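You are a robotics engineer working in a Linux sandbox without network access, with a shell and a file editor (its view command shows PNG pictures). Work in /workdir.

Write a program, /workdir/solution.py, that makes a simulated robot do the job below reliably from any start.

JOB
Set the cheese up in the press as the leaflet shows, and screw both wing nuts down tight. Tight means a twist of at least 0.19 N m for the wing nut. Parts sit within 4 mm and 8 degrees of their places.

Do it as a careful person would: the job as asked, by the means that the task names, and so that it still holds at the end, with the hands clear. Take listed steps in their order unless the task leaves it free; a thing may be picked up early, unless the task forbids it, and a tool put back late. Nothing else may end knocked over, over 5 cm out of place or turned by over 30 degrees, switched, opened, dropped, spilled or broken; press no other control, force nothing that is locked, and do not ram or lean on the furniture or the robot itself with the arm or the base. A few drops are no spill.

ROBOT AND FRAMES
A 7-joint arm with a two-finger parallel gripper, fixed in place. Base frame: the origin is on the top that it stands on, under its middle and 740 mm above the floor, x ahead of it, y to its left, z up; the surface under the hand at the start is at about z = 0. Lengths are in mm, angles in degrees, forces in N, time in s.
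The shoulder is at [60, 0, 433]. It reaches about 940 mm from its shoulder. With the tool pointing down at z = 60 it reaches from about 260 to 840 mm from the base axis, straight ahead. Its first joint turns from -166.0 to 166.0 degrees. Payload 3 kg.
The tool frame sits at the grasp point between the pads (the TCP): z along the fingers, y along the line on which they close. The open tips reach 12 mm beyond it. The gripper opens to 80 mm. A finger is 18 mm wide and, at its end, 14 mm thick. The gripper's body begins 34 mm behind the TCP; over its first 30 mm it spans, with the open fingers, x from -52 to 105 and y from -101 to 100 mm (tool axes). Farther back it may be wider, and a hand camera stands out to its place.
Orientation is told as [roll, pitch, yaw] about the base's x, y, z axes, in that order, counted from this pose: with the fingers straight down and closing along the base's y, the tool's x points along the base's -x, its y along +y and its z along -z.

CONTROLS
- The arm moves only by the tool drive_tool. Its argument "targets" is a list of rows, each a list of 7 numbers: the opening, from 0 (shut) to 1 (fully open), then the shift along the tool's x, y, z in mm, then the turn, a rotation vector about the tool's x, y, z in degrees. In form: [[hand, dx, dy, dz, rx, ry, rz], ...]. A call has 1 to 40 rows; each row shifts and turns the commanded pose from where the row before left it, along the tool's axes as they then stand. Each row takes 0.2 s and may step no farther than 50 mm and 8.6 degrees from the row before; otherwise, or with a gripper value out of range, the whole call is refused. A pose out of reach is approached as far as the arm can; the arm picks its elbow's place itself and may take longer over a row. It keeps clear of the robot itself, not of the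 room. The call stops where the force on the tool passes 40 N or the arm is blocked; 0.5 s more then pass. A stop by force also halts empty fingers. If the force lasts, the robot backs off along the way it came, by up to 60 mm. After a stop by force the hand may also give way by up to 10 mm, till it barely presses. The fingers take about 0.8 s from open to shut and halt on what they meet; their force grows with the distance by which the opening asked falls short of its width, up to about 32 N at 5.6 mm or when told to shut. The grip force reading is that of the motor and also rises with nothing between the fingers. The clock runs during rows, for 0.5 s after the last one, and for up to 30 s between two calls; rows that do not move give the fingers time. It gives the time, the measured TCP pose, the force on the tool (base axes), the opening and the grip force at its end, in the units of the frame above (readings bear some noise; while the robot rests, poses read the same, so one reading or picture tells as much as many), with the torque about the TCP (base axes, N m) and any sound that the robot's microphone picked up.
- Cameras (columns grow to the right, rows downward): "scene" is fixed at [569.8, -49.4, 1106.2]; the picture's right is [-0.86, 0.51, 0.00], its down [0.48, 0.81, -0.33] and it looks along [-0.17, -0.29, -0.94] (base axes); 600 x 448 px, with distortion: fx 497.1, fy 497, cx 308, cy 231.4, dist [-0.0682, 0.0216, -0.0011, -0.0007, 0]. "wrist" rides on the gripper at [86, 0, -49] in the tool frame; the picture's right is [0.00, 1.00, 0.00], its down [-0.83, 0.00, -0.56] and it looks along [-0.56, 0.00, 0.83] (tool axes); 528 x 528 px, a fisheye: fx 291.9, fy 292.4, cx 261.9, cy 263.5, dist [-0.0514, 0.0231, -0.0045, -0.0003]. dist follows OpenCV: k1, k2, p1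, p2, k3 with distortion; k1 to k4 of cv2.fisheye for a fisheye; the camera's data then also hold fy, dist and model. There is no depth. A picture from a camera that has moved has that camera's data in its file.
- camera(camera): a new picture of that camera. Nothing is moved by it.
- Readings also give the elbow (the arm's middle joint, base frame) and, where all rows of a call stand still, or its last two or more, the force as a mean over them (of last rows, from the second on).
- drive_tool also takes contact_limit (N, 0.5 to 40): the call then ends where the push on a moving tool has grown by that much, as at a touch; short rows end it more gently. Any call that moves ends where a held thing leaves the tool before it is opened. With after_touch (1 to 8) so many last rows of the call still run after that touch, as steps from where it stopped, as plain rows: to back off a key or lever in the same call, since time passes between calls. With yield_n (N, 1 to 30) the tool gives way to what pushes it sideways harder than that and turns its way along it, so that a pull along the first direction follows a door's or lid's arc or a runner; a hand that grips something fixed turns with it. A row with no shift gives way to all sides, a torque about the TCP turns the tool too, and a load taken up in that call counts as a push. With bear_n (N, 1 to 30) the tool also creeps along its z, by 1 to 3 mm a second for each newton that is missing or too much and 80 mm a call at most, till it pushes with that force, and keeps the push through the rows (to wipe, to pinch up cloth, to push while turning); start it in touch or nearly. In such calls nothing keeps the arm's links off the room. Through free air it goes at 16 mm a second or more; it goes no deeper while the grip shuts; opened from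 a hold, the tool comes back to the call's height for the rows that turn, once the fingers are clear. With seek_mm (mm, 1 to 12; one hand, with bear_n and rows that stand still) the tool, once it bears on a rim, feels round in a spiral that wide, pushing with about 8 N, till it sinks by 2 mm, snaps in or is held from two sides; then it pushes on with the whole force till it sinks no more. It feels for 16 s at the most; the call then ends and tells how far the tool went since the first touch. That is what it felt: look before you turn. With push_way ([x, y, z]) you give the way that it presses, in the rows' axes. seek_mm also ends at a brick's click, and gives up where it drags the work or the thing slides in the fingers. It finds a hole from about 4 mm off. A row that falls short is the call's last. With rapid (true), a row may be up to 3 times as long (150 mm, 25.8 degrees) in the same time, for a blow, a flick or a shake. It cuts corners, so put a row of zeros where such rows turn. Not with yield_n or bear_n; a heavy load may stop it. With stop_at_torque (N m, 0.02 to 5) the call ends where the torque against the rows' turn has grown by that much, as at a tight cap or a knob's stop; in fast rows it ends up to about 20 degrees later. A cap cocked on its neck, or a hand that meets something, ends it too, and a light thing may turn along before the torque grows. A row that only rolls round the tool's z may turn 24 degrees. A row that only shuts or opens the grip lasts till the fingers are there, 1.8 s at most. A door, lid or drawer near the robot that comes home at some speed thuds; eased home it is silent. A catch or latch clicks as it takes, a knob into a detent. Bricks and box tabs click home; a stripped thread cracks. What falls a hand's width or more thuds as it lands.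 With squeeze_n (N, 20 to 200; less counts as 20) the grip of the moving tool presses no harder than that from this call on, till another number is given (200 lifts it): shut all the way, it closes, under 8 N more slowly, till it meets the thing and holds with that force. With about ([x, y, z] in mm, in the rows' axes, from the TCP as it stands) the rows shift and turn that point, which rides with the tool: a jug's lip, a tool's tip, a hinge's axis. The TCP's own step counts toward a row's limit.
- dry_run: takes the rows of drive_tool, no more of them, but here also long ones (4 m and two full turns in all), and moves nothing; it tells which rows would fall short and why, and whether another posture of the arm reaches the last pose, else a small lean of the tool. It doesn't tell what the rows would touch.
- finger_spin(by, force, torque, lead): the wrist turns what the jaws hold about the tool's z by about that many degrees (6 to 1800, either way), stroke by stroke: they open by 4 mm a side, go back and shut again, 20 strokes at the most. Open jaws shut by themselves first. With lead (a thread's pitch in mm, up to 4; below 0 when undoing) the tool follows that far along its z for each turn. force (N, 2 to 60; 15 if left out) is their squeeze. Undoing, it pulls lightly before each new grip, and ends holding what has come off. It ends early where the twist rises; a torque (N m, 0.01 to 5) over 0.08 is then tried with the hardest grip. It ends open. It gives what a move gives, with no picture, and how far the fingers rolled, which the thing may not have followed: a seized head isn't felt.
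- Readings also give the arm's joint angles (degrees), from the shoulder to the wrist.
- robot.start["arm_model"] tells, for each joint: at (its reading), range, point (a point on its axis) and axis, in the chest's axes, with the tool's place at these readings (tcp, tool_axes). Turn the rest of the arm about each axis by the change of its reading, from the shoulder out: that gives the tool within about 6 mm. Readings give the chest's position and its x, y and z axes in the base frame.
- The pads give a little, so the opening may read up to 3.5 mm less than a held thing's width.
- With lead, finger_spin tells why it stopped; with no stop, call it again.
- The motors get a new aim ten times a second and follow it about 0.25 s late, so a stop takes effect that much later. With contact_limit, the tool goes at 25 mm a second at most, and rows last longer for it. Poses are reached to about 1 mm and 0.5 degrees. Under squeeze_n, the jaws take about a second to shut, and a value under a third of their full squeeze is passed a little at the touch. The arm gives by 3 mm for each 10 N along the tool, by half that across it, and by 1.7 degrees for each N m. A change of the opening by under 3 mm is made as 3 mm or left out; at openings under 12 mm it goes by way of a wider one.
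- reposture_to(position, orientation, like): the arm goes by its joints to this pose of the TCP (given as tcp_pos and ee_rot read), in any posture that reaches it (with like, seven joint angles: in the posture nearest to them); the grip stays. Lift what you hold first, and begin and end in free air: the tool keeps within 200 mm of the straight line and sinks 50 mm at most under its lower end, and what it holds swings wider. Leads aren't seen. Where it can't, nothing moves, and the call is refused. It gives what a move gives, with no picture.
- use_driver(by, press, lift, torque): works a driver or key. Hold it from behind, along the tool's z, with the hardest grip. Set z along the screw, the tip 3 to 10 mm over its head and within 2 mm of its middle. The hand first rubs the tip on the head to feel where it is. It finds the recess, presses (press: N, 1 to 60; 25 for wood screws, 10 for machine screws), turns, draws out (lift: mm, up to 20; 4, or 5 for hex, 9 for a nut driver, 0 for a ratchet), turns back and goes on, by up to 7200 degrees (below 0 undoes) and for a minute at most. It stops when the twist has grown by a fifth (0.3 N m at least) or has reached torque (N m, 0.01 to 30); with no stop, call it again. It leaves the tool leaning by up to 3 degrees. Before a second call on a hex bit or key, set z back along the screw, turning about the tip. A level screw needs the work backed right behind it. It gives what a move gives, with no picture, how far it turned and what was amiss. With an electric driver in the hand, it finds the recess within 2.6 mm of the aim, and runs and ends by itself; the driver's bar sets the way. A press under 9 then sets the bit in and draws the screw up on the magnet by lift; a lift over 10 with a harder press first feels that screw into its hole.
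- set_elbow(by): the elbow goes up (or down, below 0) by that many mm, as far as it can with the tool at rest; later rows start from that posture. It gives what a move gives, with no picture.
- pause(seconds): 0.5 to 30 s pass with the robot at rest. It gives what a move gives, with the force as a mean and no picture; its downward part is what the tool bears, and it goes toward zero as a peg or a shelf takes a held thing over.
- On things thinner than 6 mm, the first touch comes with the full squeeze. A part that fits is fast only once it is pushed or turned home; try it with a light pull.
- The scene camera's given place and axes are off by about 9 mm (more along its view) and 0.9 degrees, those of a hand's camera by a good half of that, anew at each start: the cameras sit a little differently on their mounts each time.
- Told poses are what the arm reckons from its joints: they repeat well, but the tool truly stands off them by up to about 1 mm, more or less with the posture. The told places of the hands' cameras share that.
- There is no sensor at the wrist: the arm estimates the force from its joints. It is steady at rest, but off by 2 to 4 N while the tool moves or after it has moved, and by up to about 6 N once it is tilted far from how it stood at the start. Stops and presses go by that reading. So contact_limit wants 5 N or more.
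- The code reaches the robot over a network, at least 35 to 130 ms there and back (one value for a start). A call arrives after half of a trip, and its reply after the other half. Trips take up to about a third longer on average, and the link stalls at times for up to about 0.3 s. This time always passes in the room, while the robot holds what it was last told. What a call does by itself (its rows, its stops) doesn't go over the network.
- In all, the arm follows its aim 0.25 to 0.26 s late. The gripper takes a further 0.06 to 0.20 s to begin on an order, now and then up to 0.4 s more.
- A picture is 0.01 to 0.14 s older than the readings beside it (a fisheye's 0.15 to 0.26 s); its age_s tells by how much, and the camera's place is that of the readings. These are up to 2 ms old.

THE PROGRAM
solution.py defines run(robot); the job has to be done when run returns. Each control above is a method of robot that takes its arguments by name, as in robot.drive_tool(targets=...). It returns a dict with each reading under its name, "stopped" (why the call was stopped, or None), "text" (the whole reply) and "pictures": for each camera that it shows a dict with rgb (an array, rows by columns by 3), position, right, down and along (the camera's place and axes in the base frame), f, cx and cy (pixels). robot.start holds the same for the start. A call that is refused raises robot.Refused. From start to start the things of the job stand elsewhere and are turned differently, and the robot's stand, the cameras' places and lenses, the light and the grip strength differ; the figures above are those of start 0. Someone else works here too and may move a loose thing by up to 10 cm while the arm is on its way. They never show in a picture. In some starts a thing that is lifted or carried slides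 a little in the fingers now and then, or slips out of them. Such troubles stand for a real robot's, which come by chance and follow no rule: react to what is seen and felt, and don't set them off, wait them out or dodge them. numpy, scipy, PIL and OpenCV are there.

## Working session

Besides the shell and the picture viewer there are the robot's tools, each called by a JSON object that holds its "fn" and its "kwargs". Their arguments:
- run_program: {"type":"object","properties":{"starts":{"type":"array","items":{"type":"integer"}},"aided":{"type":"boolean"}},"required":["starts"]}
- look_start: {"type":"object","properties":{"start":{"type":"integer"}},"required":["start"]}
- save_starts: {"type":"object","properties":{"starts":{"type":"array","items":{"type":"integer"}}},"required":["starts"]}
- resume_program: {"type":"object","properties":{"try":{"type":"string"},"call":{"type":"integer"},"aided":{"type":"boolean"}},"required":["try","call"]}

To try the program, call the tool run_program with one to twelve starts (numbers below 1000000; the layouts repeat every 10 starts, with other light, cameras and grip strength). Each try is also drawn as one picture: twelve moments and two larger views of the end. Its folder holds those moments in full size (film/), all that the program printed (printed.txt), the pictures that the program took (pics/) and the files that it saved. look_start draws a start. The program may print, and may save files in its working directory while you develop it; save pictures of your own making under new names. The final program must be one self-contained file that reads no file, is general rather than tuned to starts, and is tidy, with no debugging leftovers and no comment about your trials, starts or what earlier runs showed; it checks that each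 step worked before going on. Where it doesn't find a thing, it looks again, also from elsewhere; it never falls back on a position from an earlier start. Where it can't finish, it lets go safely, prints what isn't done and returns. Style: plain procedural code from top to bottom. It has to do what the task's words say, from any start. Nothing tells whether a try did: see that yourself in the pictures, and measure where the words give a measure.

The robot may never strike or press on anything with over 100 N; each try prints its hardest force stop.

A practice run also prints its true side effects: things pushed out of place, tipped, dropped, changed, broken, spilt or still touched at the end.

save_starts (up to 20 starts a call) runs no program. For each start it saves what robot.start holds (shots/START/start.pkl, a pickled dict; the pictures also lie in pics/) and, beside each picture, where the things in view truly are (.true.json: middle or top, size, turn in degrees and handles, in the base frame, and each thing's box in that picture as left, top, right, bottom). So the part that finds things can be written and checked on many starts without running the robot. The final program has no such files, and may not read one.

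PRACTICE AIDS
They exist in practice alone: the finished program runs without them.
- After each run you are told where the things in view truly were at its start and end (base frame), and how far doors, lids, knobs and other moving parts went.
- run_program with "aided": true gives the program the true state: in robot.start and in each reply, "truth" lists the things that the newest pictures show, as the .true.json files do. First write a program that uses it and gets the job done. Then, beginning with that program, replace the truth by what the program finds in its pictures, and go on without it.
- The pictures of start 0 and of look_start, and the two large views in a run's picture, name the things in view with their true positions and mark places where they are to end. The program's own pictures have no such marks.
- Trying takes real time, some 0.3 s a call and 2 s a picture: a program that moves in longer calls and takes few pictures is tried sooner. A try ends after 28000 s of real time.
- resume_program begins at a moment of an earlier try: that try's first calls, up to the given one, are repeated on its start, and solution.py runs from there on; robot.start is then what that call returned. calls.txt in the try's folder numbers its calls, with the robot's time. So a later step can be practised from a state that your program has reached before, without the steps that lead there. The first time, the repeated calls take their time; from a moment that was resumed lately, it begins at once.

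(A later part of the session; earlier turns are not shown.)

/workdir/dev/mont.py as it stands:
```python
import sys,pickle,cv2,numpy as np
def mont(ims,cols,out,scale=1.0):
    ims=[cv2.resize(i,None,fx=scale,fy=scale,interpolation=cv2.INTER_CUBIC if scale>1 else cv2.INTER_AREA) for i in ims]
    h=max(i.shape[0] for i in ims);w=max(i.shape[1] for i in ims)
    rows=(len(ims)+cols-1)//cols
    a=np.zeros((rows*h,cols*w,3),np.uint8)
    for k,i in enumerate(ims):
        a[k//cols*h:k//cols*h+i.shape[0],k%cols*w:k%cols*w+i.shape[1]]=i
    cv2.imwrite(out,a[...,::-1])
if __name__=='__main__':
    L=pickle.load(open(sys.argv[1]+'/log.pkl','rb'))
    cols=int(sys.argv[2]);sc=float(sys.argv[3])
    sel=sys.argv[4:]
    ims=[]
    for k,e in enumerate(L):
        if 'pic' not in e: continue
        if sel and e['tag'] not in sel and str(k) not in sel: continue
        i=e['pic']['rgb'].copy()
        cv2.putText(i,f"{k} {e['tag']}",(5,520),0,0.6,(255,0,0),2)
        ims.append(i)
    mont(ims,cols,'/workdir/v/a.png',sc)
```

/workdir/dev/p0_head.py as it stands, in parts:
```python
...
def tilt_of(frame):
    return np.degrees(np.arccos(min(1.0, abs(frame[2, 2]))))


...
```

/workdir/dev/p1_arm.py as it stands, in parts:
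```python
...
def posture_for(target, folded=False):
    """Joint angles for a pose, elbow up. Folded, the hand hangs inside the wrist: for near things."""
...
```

```bash
cd /workdir/dev; cat p5_parts.py p6_nuts.py p7_run.py devhook.py mk.sh
```

```text
# ---------------------------------------------------------------- picking up

# How high above its foot a part is gripped, and how wide it is there.
GRIPS = {"pan": (16, 3.6), "mould": (76, 4.6), "follower": (48, 37.2), "bar": (19, 41.8),
         "spring": (26, 23.5), "nut": (16, 20.4)}
RIMS = {"pan": 67.2, "mould": 51.0}


def grasps(kind, frame):
    """Upright hand poses that grip a part so that it can be put in its place."""
    centre = frame[:3, 3] + GRIPS[kind][0] * frame[:3, 2]
    if kind in RIMS:
        return [hand_pose(centre + RIMS[kind] * unit(yaw + side), yaw)
                for yaw in range(0, 360, 15) for side in (-90, 90)]
    if kind in ROUND:
        return [hand_pose(centre, yaw) for yaw in range(0, 360, 15)]
    along = heading(frame[:3, 0])
    return [hand_pose(centre - (38 if kind == "bar" else 0) * unit(yaw), yaw) for yaw in (along, along + 180)]


def awkward_grasps(kind, frame):
    """Hand poses that only serve to draw a part out: leaning for a far one, at an end for the bar."""
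    centre = frame[:3, 3] + (0, 0, GRIPS[kind][0])
    if kind == "bar":
        along = heading(frame[:3, 0])
        return [hand_pose(centre - out * unit(yaw), yaw) for yaw in (along, along + 180) for out in (-70, 70, 105)]
    bearing = from_shoulder(centre)[1]
    if kind in RIMS:
        return [hand_pose(centre + RIMS[kind] * unit(bearing + side * (90 + aside)), bearing + side * aside, lean)
                for side in (-1, 1) for aside in (0, 15, 30, 45) for lean in (15, 30)]
    return [hand_pose(centre, bearing, lean) @ pose((0, 0, -short))
            for lean, short in ((15, 0), (23, 0), (31, 0), (31, 4), (35, 8))]


def roomiest(hands, opening, ignore, top=90):
    """The hand pose that leaves most room on its way down, with the joint angles at the top of that way."""
    options = []
    for hand, folded in itertools.product(hands, (False, True)):
        if folded and from_shoulder(hand[:3, 3])[0] > 380:
            continue
        joints, cost = posture_for(hand, folded), 0.0
        for rise in (0, top / 2, top):
            joints = None if joints is None else joints_for(raised(hand, rise), joints)
            room = np.zeros(1) if joints is None else room_for(joints, opening, ignore)
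            if room.min() < 2:
                break
            cost += np.exp(-room / 8).sum() + 0.3 * np.exp(-abs(state["arm"]["range"].T - joints) / 8).sum()
        else:
            options.append((cost + abs(joints - state["joints"]).max() / 400, hand, joints))
    return min(options, key=lambda option: option[0])[1:] if options else None


def holds():
    width = GRIPS[kind_of(state["grip"][0])][1]
    return 0.4 * width < state["gap"] < 1.15 * width + 2


def grip(name):
    """Grip a part after a last look from just above. False if it had to be gripped awkwardly."""
    kind = kind_of(name)
    opening = GRIPS[kind][1] + 23
    if name not in world:
        search_for(name)
    for _ in range(5):
        was = world[name]
        for ways in (grasps, awkward_grasps):
            choice = roomiest(ways(kind, was), opening, [name])
            if choice:
                break
        else:
            raise Trouble(f"the {kind} cannot be reached")
        travel(choice[1])
        views = [look()]
        if name in riders_of("board"):
            recognise("board", views, world["board"][:3, 3], 140)
        if not recognise(name, views, world[name][:3, 3], 30) and not recognise(name, views, was[:3, 3], 140):
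            search_for(name)
        elif np.linalg.norm(world[name][:3, 3] - was[:3, 3]) < 8:
            hand = min(ways(kind, world[name]), key=lambda other: np.linalg.norm((other - choice[0]) * (99, 99, 99, 1)))
            if np.linalg.norm(turn_between(hand, choice[0])) < 10:
                break
    else:
        raise Trouble(f"the {kind} does not stay where it is seen")
    set_opening(opening)
    move(raised(hand, 50))
    if feel_to(hand, 5) and state["tool"][2, 3] > hand[2, 3] + 3:
        raise Trouble(f"the fingers met something above the {kind}")
    set_opening(0)
    state["grip"] = (name, inverse(state["tool"]) @ pose(world.pop(name)[:3, 3], heading(hand[:3, 1]) - 90))
    if not holds():
        raise Trouble(f"the fingers did not close on the {kind}")
    return ways is grasps


def release():
    name, offset = state["grip"]
    set_opening(state["gap"] + 16)
    world[name], state["grip"] = state["tool"] @ offset, None


def level_shifts():
    """Poses, nearest first, to which the hand can carry its load level and straight above the table."""
    ways = {way: state["joints"] for way in range(0, 360, 20)}
    for length in range(0, 200, 20):
        reached = []
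        for way, joints in list(ways.items()):
            hand = shifted(state["tool"], length * unit(way))
            ways[way] = joints = joints_for(hand, joints)
            room = 0 if joints is None else room_for(joints, state["gap"], grip=state["grip"]).min()
            foot = (hand @ state["grip"][1])[:2, 3]
            if length and (room < 8 or cv2.pointPolygonTest(state["table"], tuple(foot), True) < -40):
                del ways[way]
            elif joints is not None:
                reached.append((room_for(joints, state["gap"], grip=state["grip"], floor=-99).min(), hand, joints))
        for _, hand, joints in sorted(reached, key=lambda entry: -entry[0]):
            yield hand, joints


def rises_freely(hand, joints):
    for rise in range(15, 106, 15):
        joints = joints_for(raised(hand, rise), joints)
        if joints is None or room_for(joints, state["gap"], grip=state["grip"]).min() < 12:
            return False
    return True


def set_down():
    """Lower what is held onto what lies below, let go and draw the hand up."""
    name = state["grip"][0]
    foot = (state["tool"] @ state["grip"][1])[:3, 3]
    feel_to(raised(state["tool"], ground_at(foot) - foot[2] - 4), 3)
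    release()
    world[name] = pose(np.r_[foot[:2], ground_at(foot)], heading(world[name][:3, 0]))
    move(raised(state["tool"], 60), 15)


def draw_out(name):
    """Carry an awkwardly gripped part to where it can be gripped well, and set it down there."""
    kind = kind_of(name)
    move(raised(state["tool"], 12), 5)
    for hand, _ in level_shifts():
        there = raised(hand, -12) @ state["grip"][1]
        nearer = shifted(there, 15 * unit(from_shoulder(there[:3, 3])[1]))
        if all(roomiest(grasps(kind, frame), GRIPS[kind][1] + 35, []) for frame in (there, nearer)):
            move(hand, 15)
            return set_down()
    raise Trouble(f"there is no free spot for the {kind}")


def pick_up(name):
    if not grip(name):
        draw_out(name)
        if not grip(name):
            raise Trouble(f"the {kind_of(name)} is still out of reach")
    foot = (state["tool"] @ state["grip"][1])[2, 3]
    move(raised(state["tool"], 15), 5)
    if name == "bar" and foot < 20:
        move(next((hand for hand, joints in level_shifts() if rises_freely(hand, joints)), state["tool"]), 15)
    top = SEATS[kind_of(name)][1] + 12 if foot > 20 else 110 if name == "bar" else 85
    move(raised(state["tool"], max(0, top - foot - 15)), 20)


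# ---------------------------------------------------------------- putting in place

# The height of a part's foot in its place, and the height from which it is led straight down.
SEATS = {"pan": (DECK, 50), "mould": (DECK + PAN_FLOOR, 60), "follower": (DECK + PAN_FLOOR + CURD_TOP, 127),
         "bar": (148, ROD_TOP + 4), "spring": (172, ROD_TOP + 4), "nut": (209, ROD_TOP + 4)}
# From where, in tool axes and counted from the way in, the camera sees the rod's tip beside the part.
ASIDE = {"bar": (0, 40, -16), "spring": (-35, 0, -10), "nut": (-35, 0, -12)}


def rod_of(name):
    """The tip, in the press's frame, of the rod that a part is aimed at."""
    return np.array([ROD_X if name.endswith("1") else -ROD_X, 0, ROD_TOP])


def place_of(name, z, turn=0.0):
    """A part's pose at height z over its place, turned against the press by turn."""
    kind = kind_of(name)
    under = world["mould" if kind == "follower" else "press"]
    spot = carry(under, rod_of(name) * (kind in ("spring", "nut")))
    return pose(np.r_[spot[:2], z], heading(world["press"][:3, 0]) + turn)


def check_grip(view):
    """Measure how the part lies in the hand."""
    name, offset = state["grip"]
    spread = (8, 8, 4, 5, 5, 0) if name in RIMS else (3, 1, 3, 0, 5, 3)
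    frame, share = fit(name, view["tool"] @ offset, [view], spread, (12, 8, 5, 3, 2, 1.5))
    if share < SURE[kind_of(name)]:
        raise Trouble(f"the {kind_of(name)} is not seen in the hand as it should be")
    state["grip"] = (name, inverse(view["tool"]) @ frame)


def aim(name):
    """Bring the held part exactly above its way in. Returns its turn against the press."""
    kind = kind_of(name)
    seat, entry = SEATS[kind]
    if kind == "nut":
        turns = [from_shoulder(place_of(name, 0)[:3, 3])[1] + 165 - heading(world["press"][:3, 0])]
    else:
        turns = [0] if kind == "bar" else range(0, 360, 15)
    hands = [place_of(name, seat, turn) @ inverse(state["grip"][1]) for turn in turns]
    choice = roomiest(hands, GRIPS[kind][1] + 16, [], entry - seat + 30)
    if not choice:
        raise Trouble(f"the hand has no room to put the {kind} in")
    turn = next(turn for turn, hand in zip(turns, hands) if hand is choice[0])
    spot = raised(choice[0], entry - seat) @ pose(ASIDE.get(kind, (0, 0, -12)))
    if np.linalg.norm(state["tool"][:3] - spot[:3]) > 70 or np.linalg.norm(turn_between(state["tool"], spot)) > 20:
        travel(joints_for(raised(spot, 15), choice[1]))
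    move(spot)
    view = look()
    check_grip(view)
    if not check_press(view):
        raise Trouble("the press is not where it was")
    if kind in ASIDE:
        frame, share = fit("press", world["press"], [view], (2, 2, 0, 0, 0, 0), near=rod_of(name))
        if share > 0.5:
            settle("press", frame)
    elif kind == "follower":
        frame, share = fit("mould", world["mould"], [view], (3, 3, 0, 0, 0, 0))
        if share > SURE["mould"]:
            world["mould"] = frame
    move(hand_for(name, entry + 8, turn))
    move_exactly(hand_for(name, entry, turn))
    return turn


def hand_for(name, z, turn):
    return place_of(name, z, turn) @ inverse(state["grip"][1])


def held_height():
    return (state["tool"] @ state["grip"][1])[2, 3]


def lead_in(name, turn):
    """Lower the aimed part to its seat."""
    kind = kind_of(name)
    seat = SEATS[kind][0]
    if kind in ("bar", "spring") and feel_to(hand_for(name, ROD_TOP - 8, turn), 1.0):
        raise Trouble(f"the {kind} missed its rod")
    feel_to(hand_for(name, seat + 0.5 if kind == "spring" else seat - 4, turn), 3.0)
    if held_height() > seat + (9 if kind == "spring" else 3):
        raise Trouble(f"the {kind} stopped short of its place")


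def check_seat(name):
    """Look whether a part that has been let go sits in its place."""
    kind = kind_of(name)
    view = look()
    check_press(view)
    place = place_of(name, SEATS[kind][0])
    frame, share = fit(name, pose(place[:3, 3], heading(world[name][:3, 0])), [view],
                       (5, 5, 5, 0, 0, 0) if kind == "spring" else (5, 5, 5, 3, 3, 1), (8, 5, 3, 2, 1.5))
    off = frame[:3, 3] - place[:3, 3]
    world[name] = frame
    if share < SURE[kind] or np.linalg.norm(off[:2]) > 3.5 or abs(off[2]) > 9 or tilt_of(frame) > 7:
        raise Trouble(f"the {kind} does not sit in its place")
    world[name] = pose(np.r_[frame[:2, 3], place[2, 3]], heading(frame[:3, 0]))


def back_off():
    """After a mishap: let go of what is not held well, and draw the hand up."""
    note(state["robot"].pause(seconds=0.5))
    if state["grip"] and not holds():
        name = state["grip"][0]
        release()
        foot = world[name][:3, 3]
        world[name] = pose(np.r_[foot[:2], ground_at(foot)], heading(world[name][:3, 0]))
    rise = SEATS[kind_of(state["grip"][0])][1] + 12 - held_height() if state["grip"] else 60
    drive(rows_to(raised(state["tool"], np.clip(rise, 0, 90)), 10), contact_limit=20)


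def put_in(name):
    """Fetch a part and put it in its place; after a mishap, try again."""
    for _ in range(6):
        try:
            if not state["grip"]:
                pick_up(name)
            turn = aim(name)
            if kind_of(name) == "nut":
                return start_thread(name, turn)
            lead_in(name, turn)
            release()
            move(raised(state["tool"], 100 if name != "bar" else 110), 20)
            return check_seat(name)
        except Trouble as trouble:
            print(f"Trying again: {trouble}.")
            back_off()
    raise Trouble(f"the {kind_of(name)} could not be put in its place")


# ---------------------------------------------------------------- the wing nuts

PITCH = 1.5
NUT_GRIP = GRIPS["nut"][0]
WINGS_CLEAR = 64.0


def winding(place):
    """How far the hand is turned back from pointing away from the shoulder."""
    return wrap(heading(state["tool"][:3, 1]) - 90 - from_shoulder(place)[1] - 60) + 60


def roll(angle, rate, pitch=0.0, **options):
    """Turn the hand about its own axis, clockwise from above. Returns why it stopped, or None."""
    count = int(abs(angle) / rate) + 1
    return drive([[0, 0, pitch * angle / 360 / count, 0, 0, angle / count]] * count, **options)


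def start_thread(name, turn):
    """Set the aimed nut on its rod, turn it into the thread and try it with a light pull."""
    if not feel_to(hand_for(name, ROD_TOP - 8, turn), 0.7):
        raise Trouble("the nut did not meet its rod")
    roll(240, 15, bear_n=5)
    height = held_height()
    if not holds() or not drive([[0, 0, -0.7, 0, 0, 0]] * 8, contact_limit=7):
        raise Trouble("the nut did not take the thread")
    release()
    world[name] = place_of(name, ROD_TOP - 3, 0) @ pose(yaw=turn - 240)
    state["turned"][name] = 240.0
    set_opening(WINGS_CLEAR)
    move(raised(state["tool"], 40))


def sight_nut(name):
    """Come above a nut on its rod and measure the rod's place and the nut's height and turn."""
    nut = world[name]
    set_opening(WINGS_CLEAR)
    bearing = from_shoulder(nut[:3, 3])[1]
    spot = hand_pose(nut[:3, 3] + (0, 0, 75), bearing + 30) @ pose((-35, 0, 0))
    if state["tool"][2, 3] < ROD_TOP + 45:
        move(raised(state["tool"], 45))
    travel(posture_for(spot))
    view = look()
    check_press(view)
    frame, share = fit(name, world[name], [view], (2, 2, 3, 0, 0, 10), (8, 5, 3, 2, 1.5))
    if share < SURE["nut"]:
        raise Trouble("a nut is not seen on its rod")
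    return frame


def take_hold(name):
    """Wind the open hand back as far as the wings allow, and shut it on the nut's hub."""
    place = world[name][:3, 3]
    bearing = from_shoulder(place)[1]
    back = (heading(world[name][:3, 0]) - bearing) % 180
    hand = hand_pose(place + (0, 0, NUT_GRIP), bearing + back)
    set_opening(WINGS_CLEAR)
    roll(winding(place) - back, 24)
    if state["tool"][2, 3] > hand[2, 3] + 10:
        move(raised(hand, 30))
        if feel_to(hand, 5):
            raise Trouble("the fingers met something above a nut")
    move(hand)
    set_opening(0)
    if state["gap"] < 12:
        raise Trouble("the fingers did not close on a nut")


def stroke(name, rate, torque):
    """Turn the gripped nut on to the end of the hand's range. True if the twist stopped it."""
    place, first = world[name][:3, 3], state["tool"][:3, 3]
    before = winding(place)
    stopped = roll(before + 45, rate, PITCH, stop_at_torque=torque)
    turned = before - winding(place)
    state["turned"][name] += turned
    world[name] = raised(world[name], -PITCH * turned / 360) @ pose(yaw=-turned)
    if turned > 150:
        world[name][:2, 3] += 0.5 * ((first + state["tool"][:3, 3]) / 2 - place)[:2]
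    return bool(stopped)


def is_tight():
    """Ease off and turn on again, twice: a tight nut stops the hand each time within a few degrees."""
    for _ in range(2):
        roll(-3, 1.5)
        if not roll(14, 1.0, stop_at_torque=0.42):
            return False
    return True


def screw_down(name):
    """Run a nut down quickly, meet its seat slowly and tighten it."""
    sight_nut(name)
    take_hold(name)
    for _ in range(40):
        quick = state["turned"][name] + winding(world[name][:3, 3]) + 45 < 1850
        if not stroke(name, *((15, 0.55) if quick else (2.5, 0.5))):
            if state["turned"][name] > 3000:
                break
            take_hold(name)
        else:
            before = winding(world[name][:3, 3])
            if is_tight():
                set_opening(WINGS_CLEAR)
                return
            world[name] = world[name] @ pose(yaw=winding(world[name][:3, 3]) - before)
            if winding(world[name][:3, 3]) < -40:
                take_hold(name)
    raise Trouble("a nut does not come tight")


# ---------------------------------------------------------------- the job

def run(robot):
    begin(robot)
    state["turned"] = {}
    survey()
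    for name in ("pan", "mould", "follower", "bar", "spring 1", "spring 2", "nut 1", "nut 2"):
        put_in(name)
    for name in ("nut 2", "nut 1"):
        screw_down(name)
        sight_nut(name)
    move(raised(state["tool"], 60))


import pickle as _pk, time as _time, os as _os, inspect as _ins, functools as _ft
np.set_printoptions(precision=1, suppress=True, linewidth=200)
_log = open('log.txt', 'w')
def L(*a):
    print('%6.1f' % (state.get('t') or 0), *a, file=_log, flush=True)
_print = print
def print(*a, **k):
    _print(*a, **k)
    if 'file' not in k: L('PRINT', *a)
def fmt(frame):
    return 'p=%s rpy=%s' % (frame[:3, 3], Rotation.from_matrix(frame[:3, :3]).as_euler('xyz', degrees=True))
NV = [0]
_look = look
def look(camera="wrist", tag=""):
    v = _look(camera)
    v['truth'] = state.get('pic_truth')
    e = {k: x for k, x in v.items() if k != 'image'}
    e.update(tag=tag or _ins.stack()[1].function, world=dict(world), grip=state['grip'], mount=state['mount'], t=state.get('t'), joints=state['joints'], call=state.get('calls'),
             state={k: v for k, v in state.items() if k not in ('robot', 'reply', 'pic_truth')})
    v['k'] = NV[0]; NV[0] += 1
    _pk.dump(e, open('view%03d.pkl' % v['k'], 'wb'))
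    L('look', v['k'], e['tag'], fmt(v['tool'] @ DOWN), 'gap', v['gap'])
    return v
_view_of = view_of
def view_of(reply, camera):
    state['pic_truth'] = reply.get('truth')
    return _view_of(reply, camera)
_note = note
def note(reply):
    state['t'] = reply['t']; state['reply'] = reply
    for l in reply['text'].split('\n'):
        if 'sound' in l or 'heard' in l or 'microphone' in l: L('   SOUND', l)
    return _note(reply)
def show(tag):
    r = state['reply']
    L(f"{tag}: p={r['tcp_pos']} rot={r['ee_rot']} F={r['contact_force']} T={r['torque']} gap={r['finger_gap']} q={np.round(r['joint angles']).astype(int).tolist()}", (r['stopped'] or '')[:90])
NAMES={'press base':'press','whey pan':'pan','cheese mould':'mould','wooden follower':'follower','press bar':'bar','press spring':'spring','wing nut':'nut','peg board':'board','leaflet':'leaflet','small farm cheese':'cheese'}
def true_of(kind, frame, view):
    c = [o for o in view.get('truth') or [] if NAMES.get(o['name']) == kind]
    if not c: return ''
    o = min(c, key=lambda o: np.hypot(o['centre'][0] - frame[0, 3], o['centre'][1] - frame[1, 3]))
    return 'TRUE %s foot %s yaw %s tilt %s' % (o['centre'], o['foot_top_z'][0], o['yaw'], o['tilt'])
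_fit = fit
def fit(name, guess, views, *a, **k):
    f, s = _fit(name, guess, views, *a, **k)
    who = _ins.stack()[1].function
    if who != 'find':
        d = inverse(guess) @ f
        L('  fit', who, name, 'near' if k.get('near') is not None else '', fmt(f), '%.2f' % s, 'change', fmt(d), true_of(kind_of(name), f, views[0]))
    else: state.setdefault('shares', []).append(round(s, 2))
    return f, s
_find = find
def find(name, views, around, radius):
    state['shares'] = []
    f = _find(name, views, around, radius)
    L('  find', name, radius, 'NONE' if f is None else fmt(f), *state['shares'], '' if f is None else true_of(kind_of(name), f, views[0]))
    return f
_drive = drive
def drive(rows, **o):
    s = _drive(rows, **o)
    if s or o: show('   drive %s %d %s' % (_ins.stack()[1].function, len(rows), o))
    return s
_set_opening = set_opening
def set_opening(w):
    _set_opening(w); show('   opening %.0f' % w)
_travel = travel
def travel(goal):
    _travel(goal); show('   travelled')
_swing = swing
def swing(joints, splits=4):
    _swing(joints, splits)
    if splits < 4: L('      split', splits)
def _traced(f):
    @_ft.wraps(f)
    def g(*a, **k):
        L('>', f.__name__, *[x for x in a if isinstance(x, (str, int, float))], state.get('turned') or '')
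        return f(*a, **k)
    return g
for _n in 'put_in pick_up grip draw_out aim lead_in check_seat back_off start_thread screw_down sight_nut stroke is_tight search_for'.split():
    if _n in globals(): globals()[_n] = _traced(globals()[_n])
def from_view(robot, path):
    v = _pk.load(open(path, 'rb'))
    world.clear(); world.update(v['world']); state.clear(); state.update(v['state']); state['robot'] = robot
    if 'tcp_pos' in robot.start: note(robot.start)
#!/bin/bash
cd /workdir/dev; cat p[0-9]_*.py devhook.py "$@" > ../solution.py; python3 -m py_compile ../solution.py
```

```bash
cd /workdir/dev; cat t9.py; cat off.py; ls /workdir /workdir/runs | head -80; nproc
```

```text
from off import *
for i in range(10):
    V,T=survey(10+i); setup(i); world.update(T); state['joints']=V[3]['joints']; state['gap']=80
    P=world['press']; 
    if P[:3,0]@unit(from_shoulder(P[:3,3])[1])<0: world['press']=P@pose(yaw=180)
    ax=heading(world['press'][:3,0]); out=[]
    for n in ('pan','mould','follower','bar','spring 1','spring 2','nut 1','nut 2'):
        k=kind_of(n); t=time.time()
        c=roomiest(grasps(k,world[n]),GRIPS[k][1]+23,[n]); aw=''
        if not c:
            c=roomiest(awkward_grasps(k,world[n]),GRIPS[k][1]+23,[n]); aw='AWK%.0f'%tilt_of(c[0]) if c else 'NONE'
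            if c: c=(hand_pose(c[0][:3,3],heading(c[0][:3,1])-90),c[1])
        if not c: out.append(n+' NONE'); continue
        hand,q=c; state['joints']=q
        r=room_for(joints_for(hand,q) if not aw else q,GRIPS[k][1]+23,[n]); r=np.r_[r[:len(HAND_BALLS)],r[-7:]].min()
        g=inverse(hand)@pose(world.pop(n)[:3,3],heading(hand[:3,1])-90)
        seat,entry=SEATS[k]
        turns=[from_shoulder(place_of(n,0)[:3,3])[1]+165-ax] if k=='nut' else [0] if k=='bar' else range(0,360,15)
        c2=roomiest([place_of(n,seat,u)@inverse(g) for u in turns],GRIPS[k][1]+16,[],entry-seat+30)
        out.append('%s%s %s y%.0f r%.0f>%s'%(n[:3],aw,'F' if abs(q[4])>90 else 'N',wrap(heading(hand[:3,1])-90-from_shoulder(hand[:3,3])[1]),r,'NONE' if not c2 else '%.0f%s'%(wrap(heading(c2[0][:3,1])-90-ax),'F' if abs(c2[1][4])>90 else '')))
        if c2: state['joints']=c2[1]
        world[n]=place_of(n,seat)
    print(i,*out,sep=' | ')
"""offline helpers"""
import pickle,json,glob,sys,time
import numpy as np
np.set_printoptions(precision=2,suppress=True,linewidth=200)
for f in sorted(glob.glob('/workdir/dev/p[0-9]_*.py')):
    exec(compile(open(f).read(),f,'exec'))
from mont import mont
NAMES={'press base':'press','whey pan':'pan','cheese mould':'mould','wooden follower':'follower','press bar':'bar','press spring':'spring','wing nut':'nut','peg board':'board','leaflet':'leaflet'}
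def truth_world(things):
    W={}
    for o in things:
        n=NAMES.get(o['name'])
        if not n: continue
        if n in('spring','nut'):
            n=n+(' 2' if n+' 1' in W else ' 1')
        W[n]=pose([o['centre'][0],o['centre'][1],o['foot_top_z'][0]],o['yaw'])
    return W
def layout(i):
    W={}
    for k in (i%10,i%10+10):
        for c in ('wrist','scene'):
            w=truth_world(json.load(open(f'/workdir/shots/{k}/pics/000_{c}.true.json'))['things'])
            if c=='scene' or True:
                for n in w:
                    if c=='scene' or n.split()[0] not in('spring','nut'): W[n]=w[n]
    return W
class Fake:
    def __init__(s,i): s.start=pickle.load(open(f'/workdir/shots/{i}/start.pkl','rb'))
def setup(i):
    begin(Fake(i)); world.update(layout(i))
def run_dir(n): return sorted(glob.glob('/workdir/runs/%03d_*'%n))[0] if isinstance(n,int) else n
def load(n,k,apply=True):
    v=pickle.load(open(run_dir(n)+'/view%03d.pkl'%k,'rb'))
    v['image']=cv2.GaussianBlur(v['rgb'].astype(np.float32),(0,0),0.6); v['k']=k
    if apply:
        world.clear(); world.update(v['world']); state.update(grip=v['grip'],mount=v['mount'],tool=v['tool'],gap=v['gap'],joints=v['joints'])
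    return v
def nviews(n): return len(glob.glob(run_dir(n)+'/view*.pkl'))
def fmt(frame):
    return 'p=%s rpy=%s' % (frame[:3, 3], Rotation.from_matrix(frame[:3, :3]).as_euler('xyz', degrees=True))
def draw(v,items=None,sc=1.0,box=None,label=True):
    im=cv2.resize(v['rgb'],None,fx=sc,fy=sc,interpolation=cv2.INTER_CUBIC)
    if items is None:
        items={n:f for n,f in world.items() if n not in('stand','leaflet')}
        if state.get('grip'): items[state['grip'][0]]=v['tool']@state['grip'][1]
    for n,f in items.items():
        e=visible_edges(n,f,v)
        for u in project(v,carry(f,e[:,:3])):
            cv2.circle(im,tuple(int(a) for a in ((u+.5)*sc-.5)*16),12,(0,255,0),-1,cv2.LINE_AA,4)
    if box: im=im[int(box[1]*sc):int(box[3]*sc),int(box[0]*sc):int(box[2]*sc)].copy()
    if label: cv2.putText(im,f"{v['k']} {v['tag']}",(5,im.shape[0]-8),0,0.6,(255,0,0),2)
    return im
def sheet(n,ks,cols=3,sc=1.0,box=None,overlay=True):
    ims=[]
    for k in ks:
        v=load(n,k); ims.append(draw(v,None if overlay else {},sc,box))
    mont(ims,cols,'/workdir/v/a.png')
if 'arm' not in state: begin(Fake(0))
def survey(i,run=18):
    d='/workdir/runs/%03d_start%d'%(run,i)
    V=[load(d,k) for k in range(nviews(d))]
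    T={}
    for v in V:
        for n,f in truth_world(v['truth'] or []).items():
            if kind_of(n) not in('nut','spring') or v['tag']=='board': T[n]=f
    return V,T
/workdir:
__pycache__
dev
pics
runs
shots
solution.py
start0
v

/workdir/runs:
002_start1
003_start9
004_start9
005_start7
006_start7
007_start7
008_start7
009_start7
010_start7
011_start7
012_start7
013_start7
014_start7
015_start7
016_start7
017_start7
018_start10
018_start11
018_start12
018_start13
018_start14
018_start15
018_start16
018_start17
018_start18
018_start19
2
```

View /workdir/start0/pics/000_scene.png

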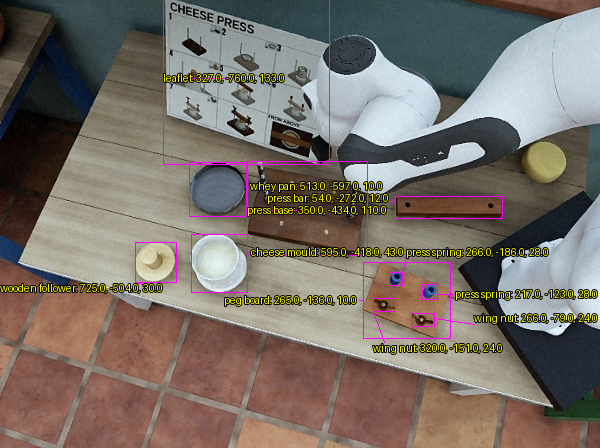

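```bash
cd /workdir/dev; python3 - <<'E'
s=open('p5_parts.py').read()
s=s.replace("joints, cost = posture_for(hand, folded), 0.0","joints, cost = posture_for(hand, folded), (tilt_of(hand) / 20) ** 2")
open('p5_parts.py','w').write(s)
E
python3 t9.py; ./mk.sh empty.py
```

```text
0 | pan N y168 r33>-180 | mou N y169 r69>180 | folAWK23 N y0 r143>45 | bar F y-126 r57>-0 | spr F y-153 r34>45 | spr F y-172 r6>-30 | nut N y-23 r32>153 | nut F y-32 r16>147
1 | pan N y-177 r20>180 | mou N y165 r104>180 | folAWK23 N y0 r119>45 | bar F y-140 r38>0 | spr N y49 r33>45 | spr F y-145 r19>60 | nut N y-10 r32>155 | nut F y166 r36>150
2 | pan N y165 r54>-180 | mou N y155 r84>165 | folAWK31 N y0 r131>45 | bar F y-151 r54>0 | spr F y-43 r38>45 | spr F y153 r35>0 | nut F y170 r37>167 | nut F y166 r15>167
3 | pan N y178 r21>180 | mou N y135 r50>165 | folAWK15 N y0 r108>45 | bar F y169 r41>0 | spr N y-56 r36>-30 | spr F y-137 r46>120 | nut N y154 r37>171 | nut F y-36 r49>174
4 | pan N y35 r25>-15 | mou N y-36 r74>15 | folAWK31 N y0 r130>45 | bar F y-137 r39>0 | spr F y-127 r33>60 | spr F y177 r9>60 | nut F y178 r37>163 | nut F y177 r19>161
5 | pan N y173 r22>180 | mou N y171 r105>180 | folAWK15 N y0 r145>45 | bar F y-132 r49>0 | spr N y62 r33>60 | spr F y143 r37>15 | nut N y4 r32>149 | nut F y-174 r45>142
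6 | pan N y21 r28>0 | mou N y17 r113>-15 | folAWK15 N y0 r134>-45 | bar F y-154 r55>0 | spr N y32 r33>60 | spr F y-61 r34>-45 | nut N y-20 r32>148 | nut F y154 r49>139
7 | pan N y-178 r45>180 | mou N y157 r50>165 | folAWK31 N y0 r131>45 | bar F y-140 r41>0 | spr N y29 r33>60 | spr F y-126 r45>0 | nut N y-26 r32>156 | nut N y147 r33>151
8 | pan N y158 r21>180 | mou N y133 r53>165 | folAWK35 N y0 r88>-30 | bar F y-165 r57>0 | spr N y-44 r35>-30 | spr F y134 r34>60 | nut N y-17 r32>171 | nut F y156 r11>174
9 | pan N y135 r14>180 | mou N y157 r52>165 | folAWK31 N y0 r50>45 | bar F y-150 r57>0 | spr F y-35 r36>60 | spr F y147 r34>-45 | nut N y-8 r32>158 | nut F y169 r31>154
```

{"fn": "run_program", "kwargs": {"starts": [17,12,10], "aided": true}}

```text
start 17: the program crashed; ended at 384 s after 269 calls; force stops 0; side effects: cp spring1 is still touched; picture: runs/019_start17/film.png
truly, at the start (base frame, mm): press base middle [541.0, -78.0, 110.0], turned -178.0 degrees; whey pan middle [813.0, -90.0, 10.0], turned 159.0 degrees; cheese mould middle [683.0, 132.0, 43.0], turned -170.0 degrees; wooden follower middle [899.0, 144.0, 30.0], turned 180.0 degrees; press bar middle [249.0, -173.0, 12.0], turned -177.0 degrees; press spring middle [387.0, 94.0, 28.0], turned -180.0 degrees; press spring middle [307.0, 94.0, 28.0], turned -180.0 degrees; wing nut middle [392.0, 159.0, 24.0], turned -180.0 degrees; wing nut middle [302.0, 159.0, 24.0], turned -180.0 degrees; peg board middle [347.0, 124.0, 10.0], turned -180.0 degrees
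truly, at the end (base frame, mm): press base middle [541.0, -78.0, 110.0], turned -178.0 degrees; whey pan middle [541.0, -76.0, 42.0], turned 156.0 degrees; cheese mould middle [540.0, -77.0, 78.0], turned -170.0 degrees; wooden follower middle [542.0, -76.0, 118.0], turned -134.0 degrees; press bar middle [540.0, -79.0, 160.0], turned 2.0 degrees; press spring middle [640.0, -74.0, 190.0], turned -60.0 degrees; press spring middle [442.0, -80.0, 252.0], turned -26.0 degrees; wing nut middle [392.0, 159.0, 24.0], turned -180.0 degrees; wing nut middle [302.0, 159.0, 24.0], turned -180.0 degrees; peg board middle [347.0, 124.0, 10.0], turned -180.0 degrees
Trying again: the bar stopped short of its place.
Trying again: the spring stopped short of its place.
Trying again: the spring stopped short of its place.
Trying again: the spring stopped short of its place.
Trying again: the spring stopped short of its place.
Trying again: the spring stopped short of its place.
Trying again: the spring stopped short of its place.
Traceback (most recent call last):
  File "solution.py", line 1301, in run
    put_in(name)
    ~~~~~~^^^^^^
  File "solution.py", line 1384, in g
    return f(*a, **k)
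  File "solution.py", line 1180, in put_in
    raise Trouble(f"the {kind_of(name)} could not be put in its place")
<run_path>.Trouble: the spring could not be put in its place

start 12: the program crashed; ended at 81 s after 57 calls; force stops 0; side effects: cp pan is still touched; picture: runs/019_start12/film.png
truly, at the start (base frame, mm): press base middle [547.0, -70.0, 110.0], turned 170.0 degrees; whey pan middle [787.0, -68.0, 10.0], turned 180.0 degrees; cheese mould middle [709.0, 156.0, 43.0], turned 174.0 degrees; wooden follower middle [905.0, 133.0, 30.0], turned -159.0 degrees; press bar middle [224.0, -162.0, 12.0], turned 169.0 degrees; press spring middle [330.0, 64.0, 28.0], turned -163.0 degrees; press spring middle [253.0, 41.0, 28.0], turned -163.0 degrees; wing nut middle [316.0, 128.0, 24.0], turned -163.0 degrees; wing nut middle [229.0, 102.0, 24.0], turned -163.0 degrees; peg board middle [283.0, 82.0, 10.0], turned -163.0 degrees
truly, at the end (base frame, mm): press base middle [547.0, -70.0, 110.0], turned 170.0 degrees; whey pan middle [546.0, -67.0, 68.0], turned -176.0 degrees; cheese mould middle [709.0, 156.0, 43.0], turned 174.0 degrees; wooden follower middle [905.0, 133.0, 30.0], turned -159.0 degrees; press bar middle [224.0, -162.0, 12.0], turned 169.0 degrees; press spring middle [330.0, 64.0, 28.0], turned -163.0 degrees; press spring middle [253.0, 41.0, 28.0], turned -163.0 degrees; wing nut middle [316.0, 128.0, 24.0], turned -163.0 degrees; wing nut middle [229.0, 102.0, 24.0], turned -163.0 degrees; peg board middle [283.0, 82.0, 10.0], turned -163.0 degrees
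Trying again: the pan is not seen in the hand as it should be.
Trying again: the pan is not seen in the hand as it should be.
Trying again: the pan is not seen in the hand as it should be.
Trying again: the pan is not seen in the hand as it should be.
Trying again: the pan is not seen in the hand as it should be.
Trying again: the pan is not seen in the hand as it should be.
Traceback (most recent call last):
  File "solution.py", line 1301, in run
    put_in(name)
    ~~~~~~^^^^^^
  File "solution.py", line 1384, in g
    return f(*a, **k)
  File "solution.py", line 1180, in put_in
    raise Trouble(f"the {kind_of(name)} could not be put in its place")
<run_path>.Trouble: the pan could not be put in its place

start 10: the program crashed; ended at 1045 s after 584 calls; force stops 0; side effects: none; picture: runs/019_start10/film.png
truly, at the start (base frame, mm): press base middle [350.0, -434.0, 110.0], turned 138.0 degrees; whey pan middle [513.0, -597.0, 10.0], turned 135.0 degrees; cheese mould middle [595.0, -418.0, 43.0], turned 157.0 degrees; wooden follower middle [725.0, -504.0, 30.0], turned 139.0 degrees; press bar middle [54.0, -272.0, 12.0], turned 149.0 degrees; press spring middle [266.0, -186.0, 28.0], turned 127.0 degrees; press spring middle [217.0, -123.0, 28.0], turned 127.0 degrees; wing nut middle [320.0, -151.0, 24.0], turned 127.0 degrees; wing nut middle [266.0, -79.0, 24.0], turned 127.0 degrees; peg board middle [265.0, -136.0, 10.0], turned 127.0 degrees; small farm cheese middle [-148.0, -361.0, 22.0], turned 135.0 degrees
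truly, at the end (base frame, mm): press base middle [350.0, -434.0, 110.0], turned 138.0 degrees; whey pan middle [351.0, -434.0, 42.0], turned 133.0 degrees; cheese mould middle [351.0, -435.0, 78.0], turned 116.0 degrees; wooden follower middle [353.0, -436.0, 118.0], turned -176.0 degrees; press bar middle [351.0, -435.0, 160.0], turned -42.0 degrees; press spring middle [298.0, -243.0, 16.0], turned -6.0 degrees; press spring middle [424.0, -501.0, 190.0], turned -20.0 degrees; wing nut middle [320.0, -151.0, 24.0], turned 127.0 degrees; wing nut middle [266.0, -79.0, 24.0], turned 127.0 degrees; peg board middle [265.0, -136.0, 10.0], turned 127.0 degrees
Trying again: the fingers did not close on the follower.
Trying again: the arm was stopped on its way (the held thing left the tool; the commanded pose is now the measured one).
Trying again: the spring was not found.
Trying again: the spring was not found.
Trying again: the spring does not stay where it is seen.
Trying again: the spring was not found.
Trying again: the spring was not found.
Traceback (most recent call last):
  File "solution.py", line 1301, in run
    put_in(name)
    ~~~~~~^^^^^^
  File "solution.py", line 1384, in g
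    return f(*a, **k)
  File "solution.py", line 1180, in put_in
    raise Trouble(f"the {kind_of(name)} could not be put in its place")
<run_path>.Trouble: the spring could not be put in its place
```

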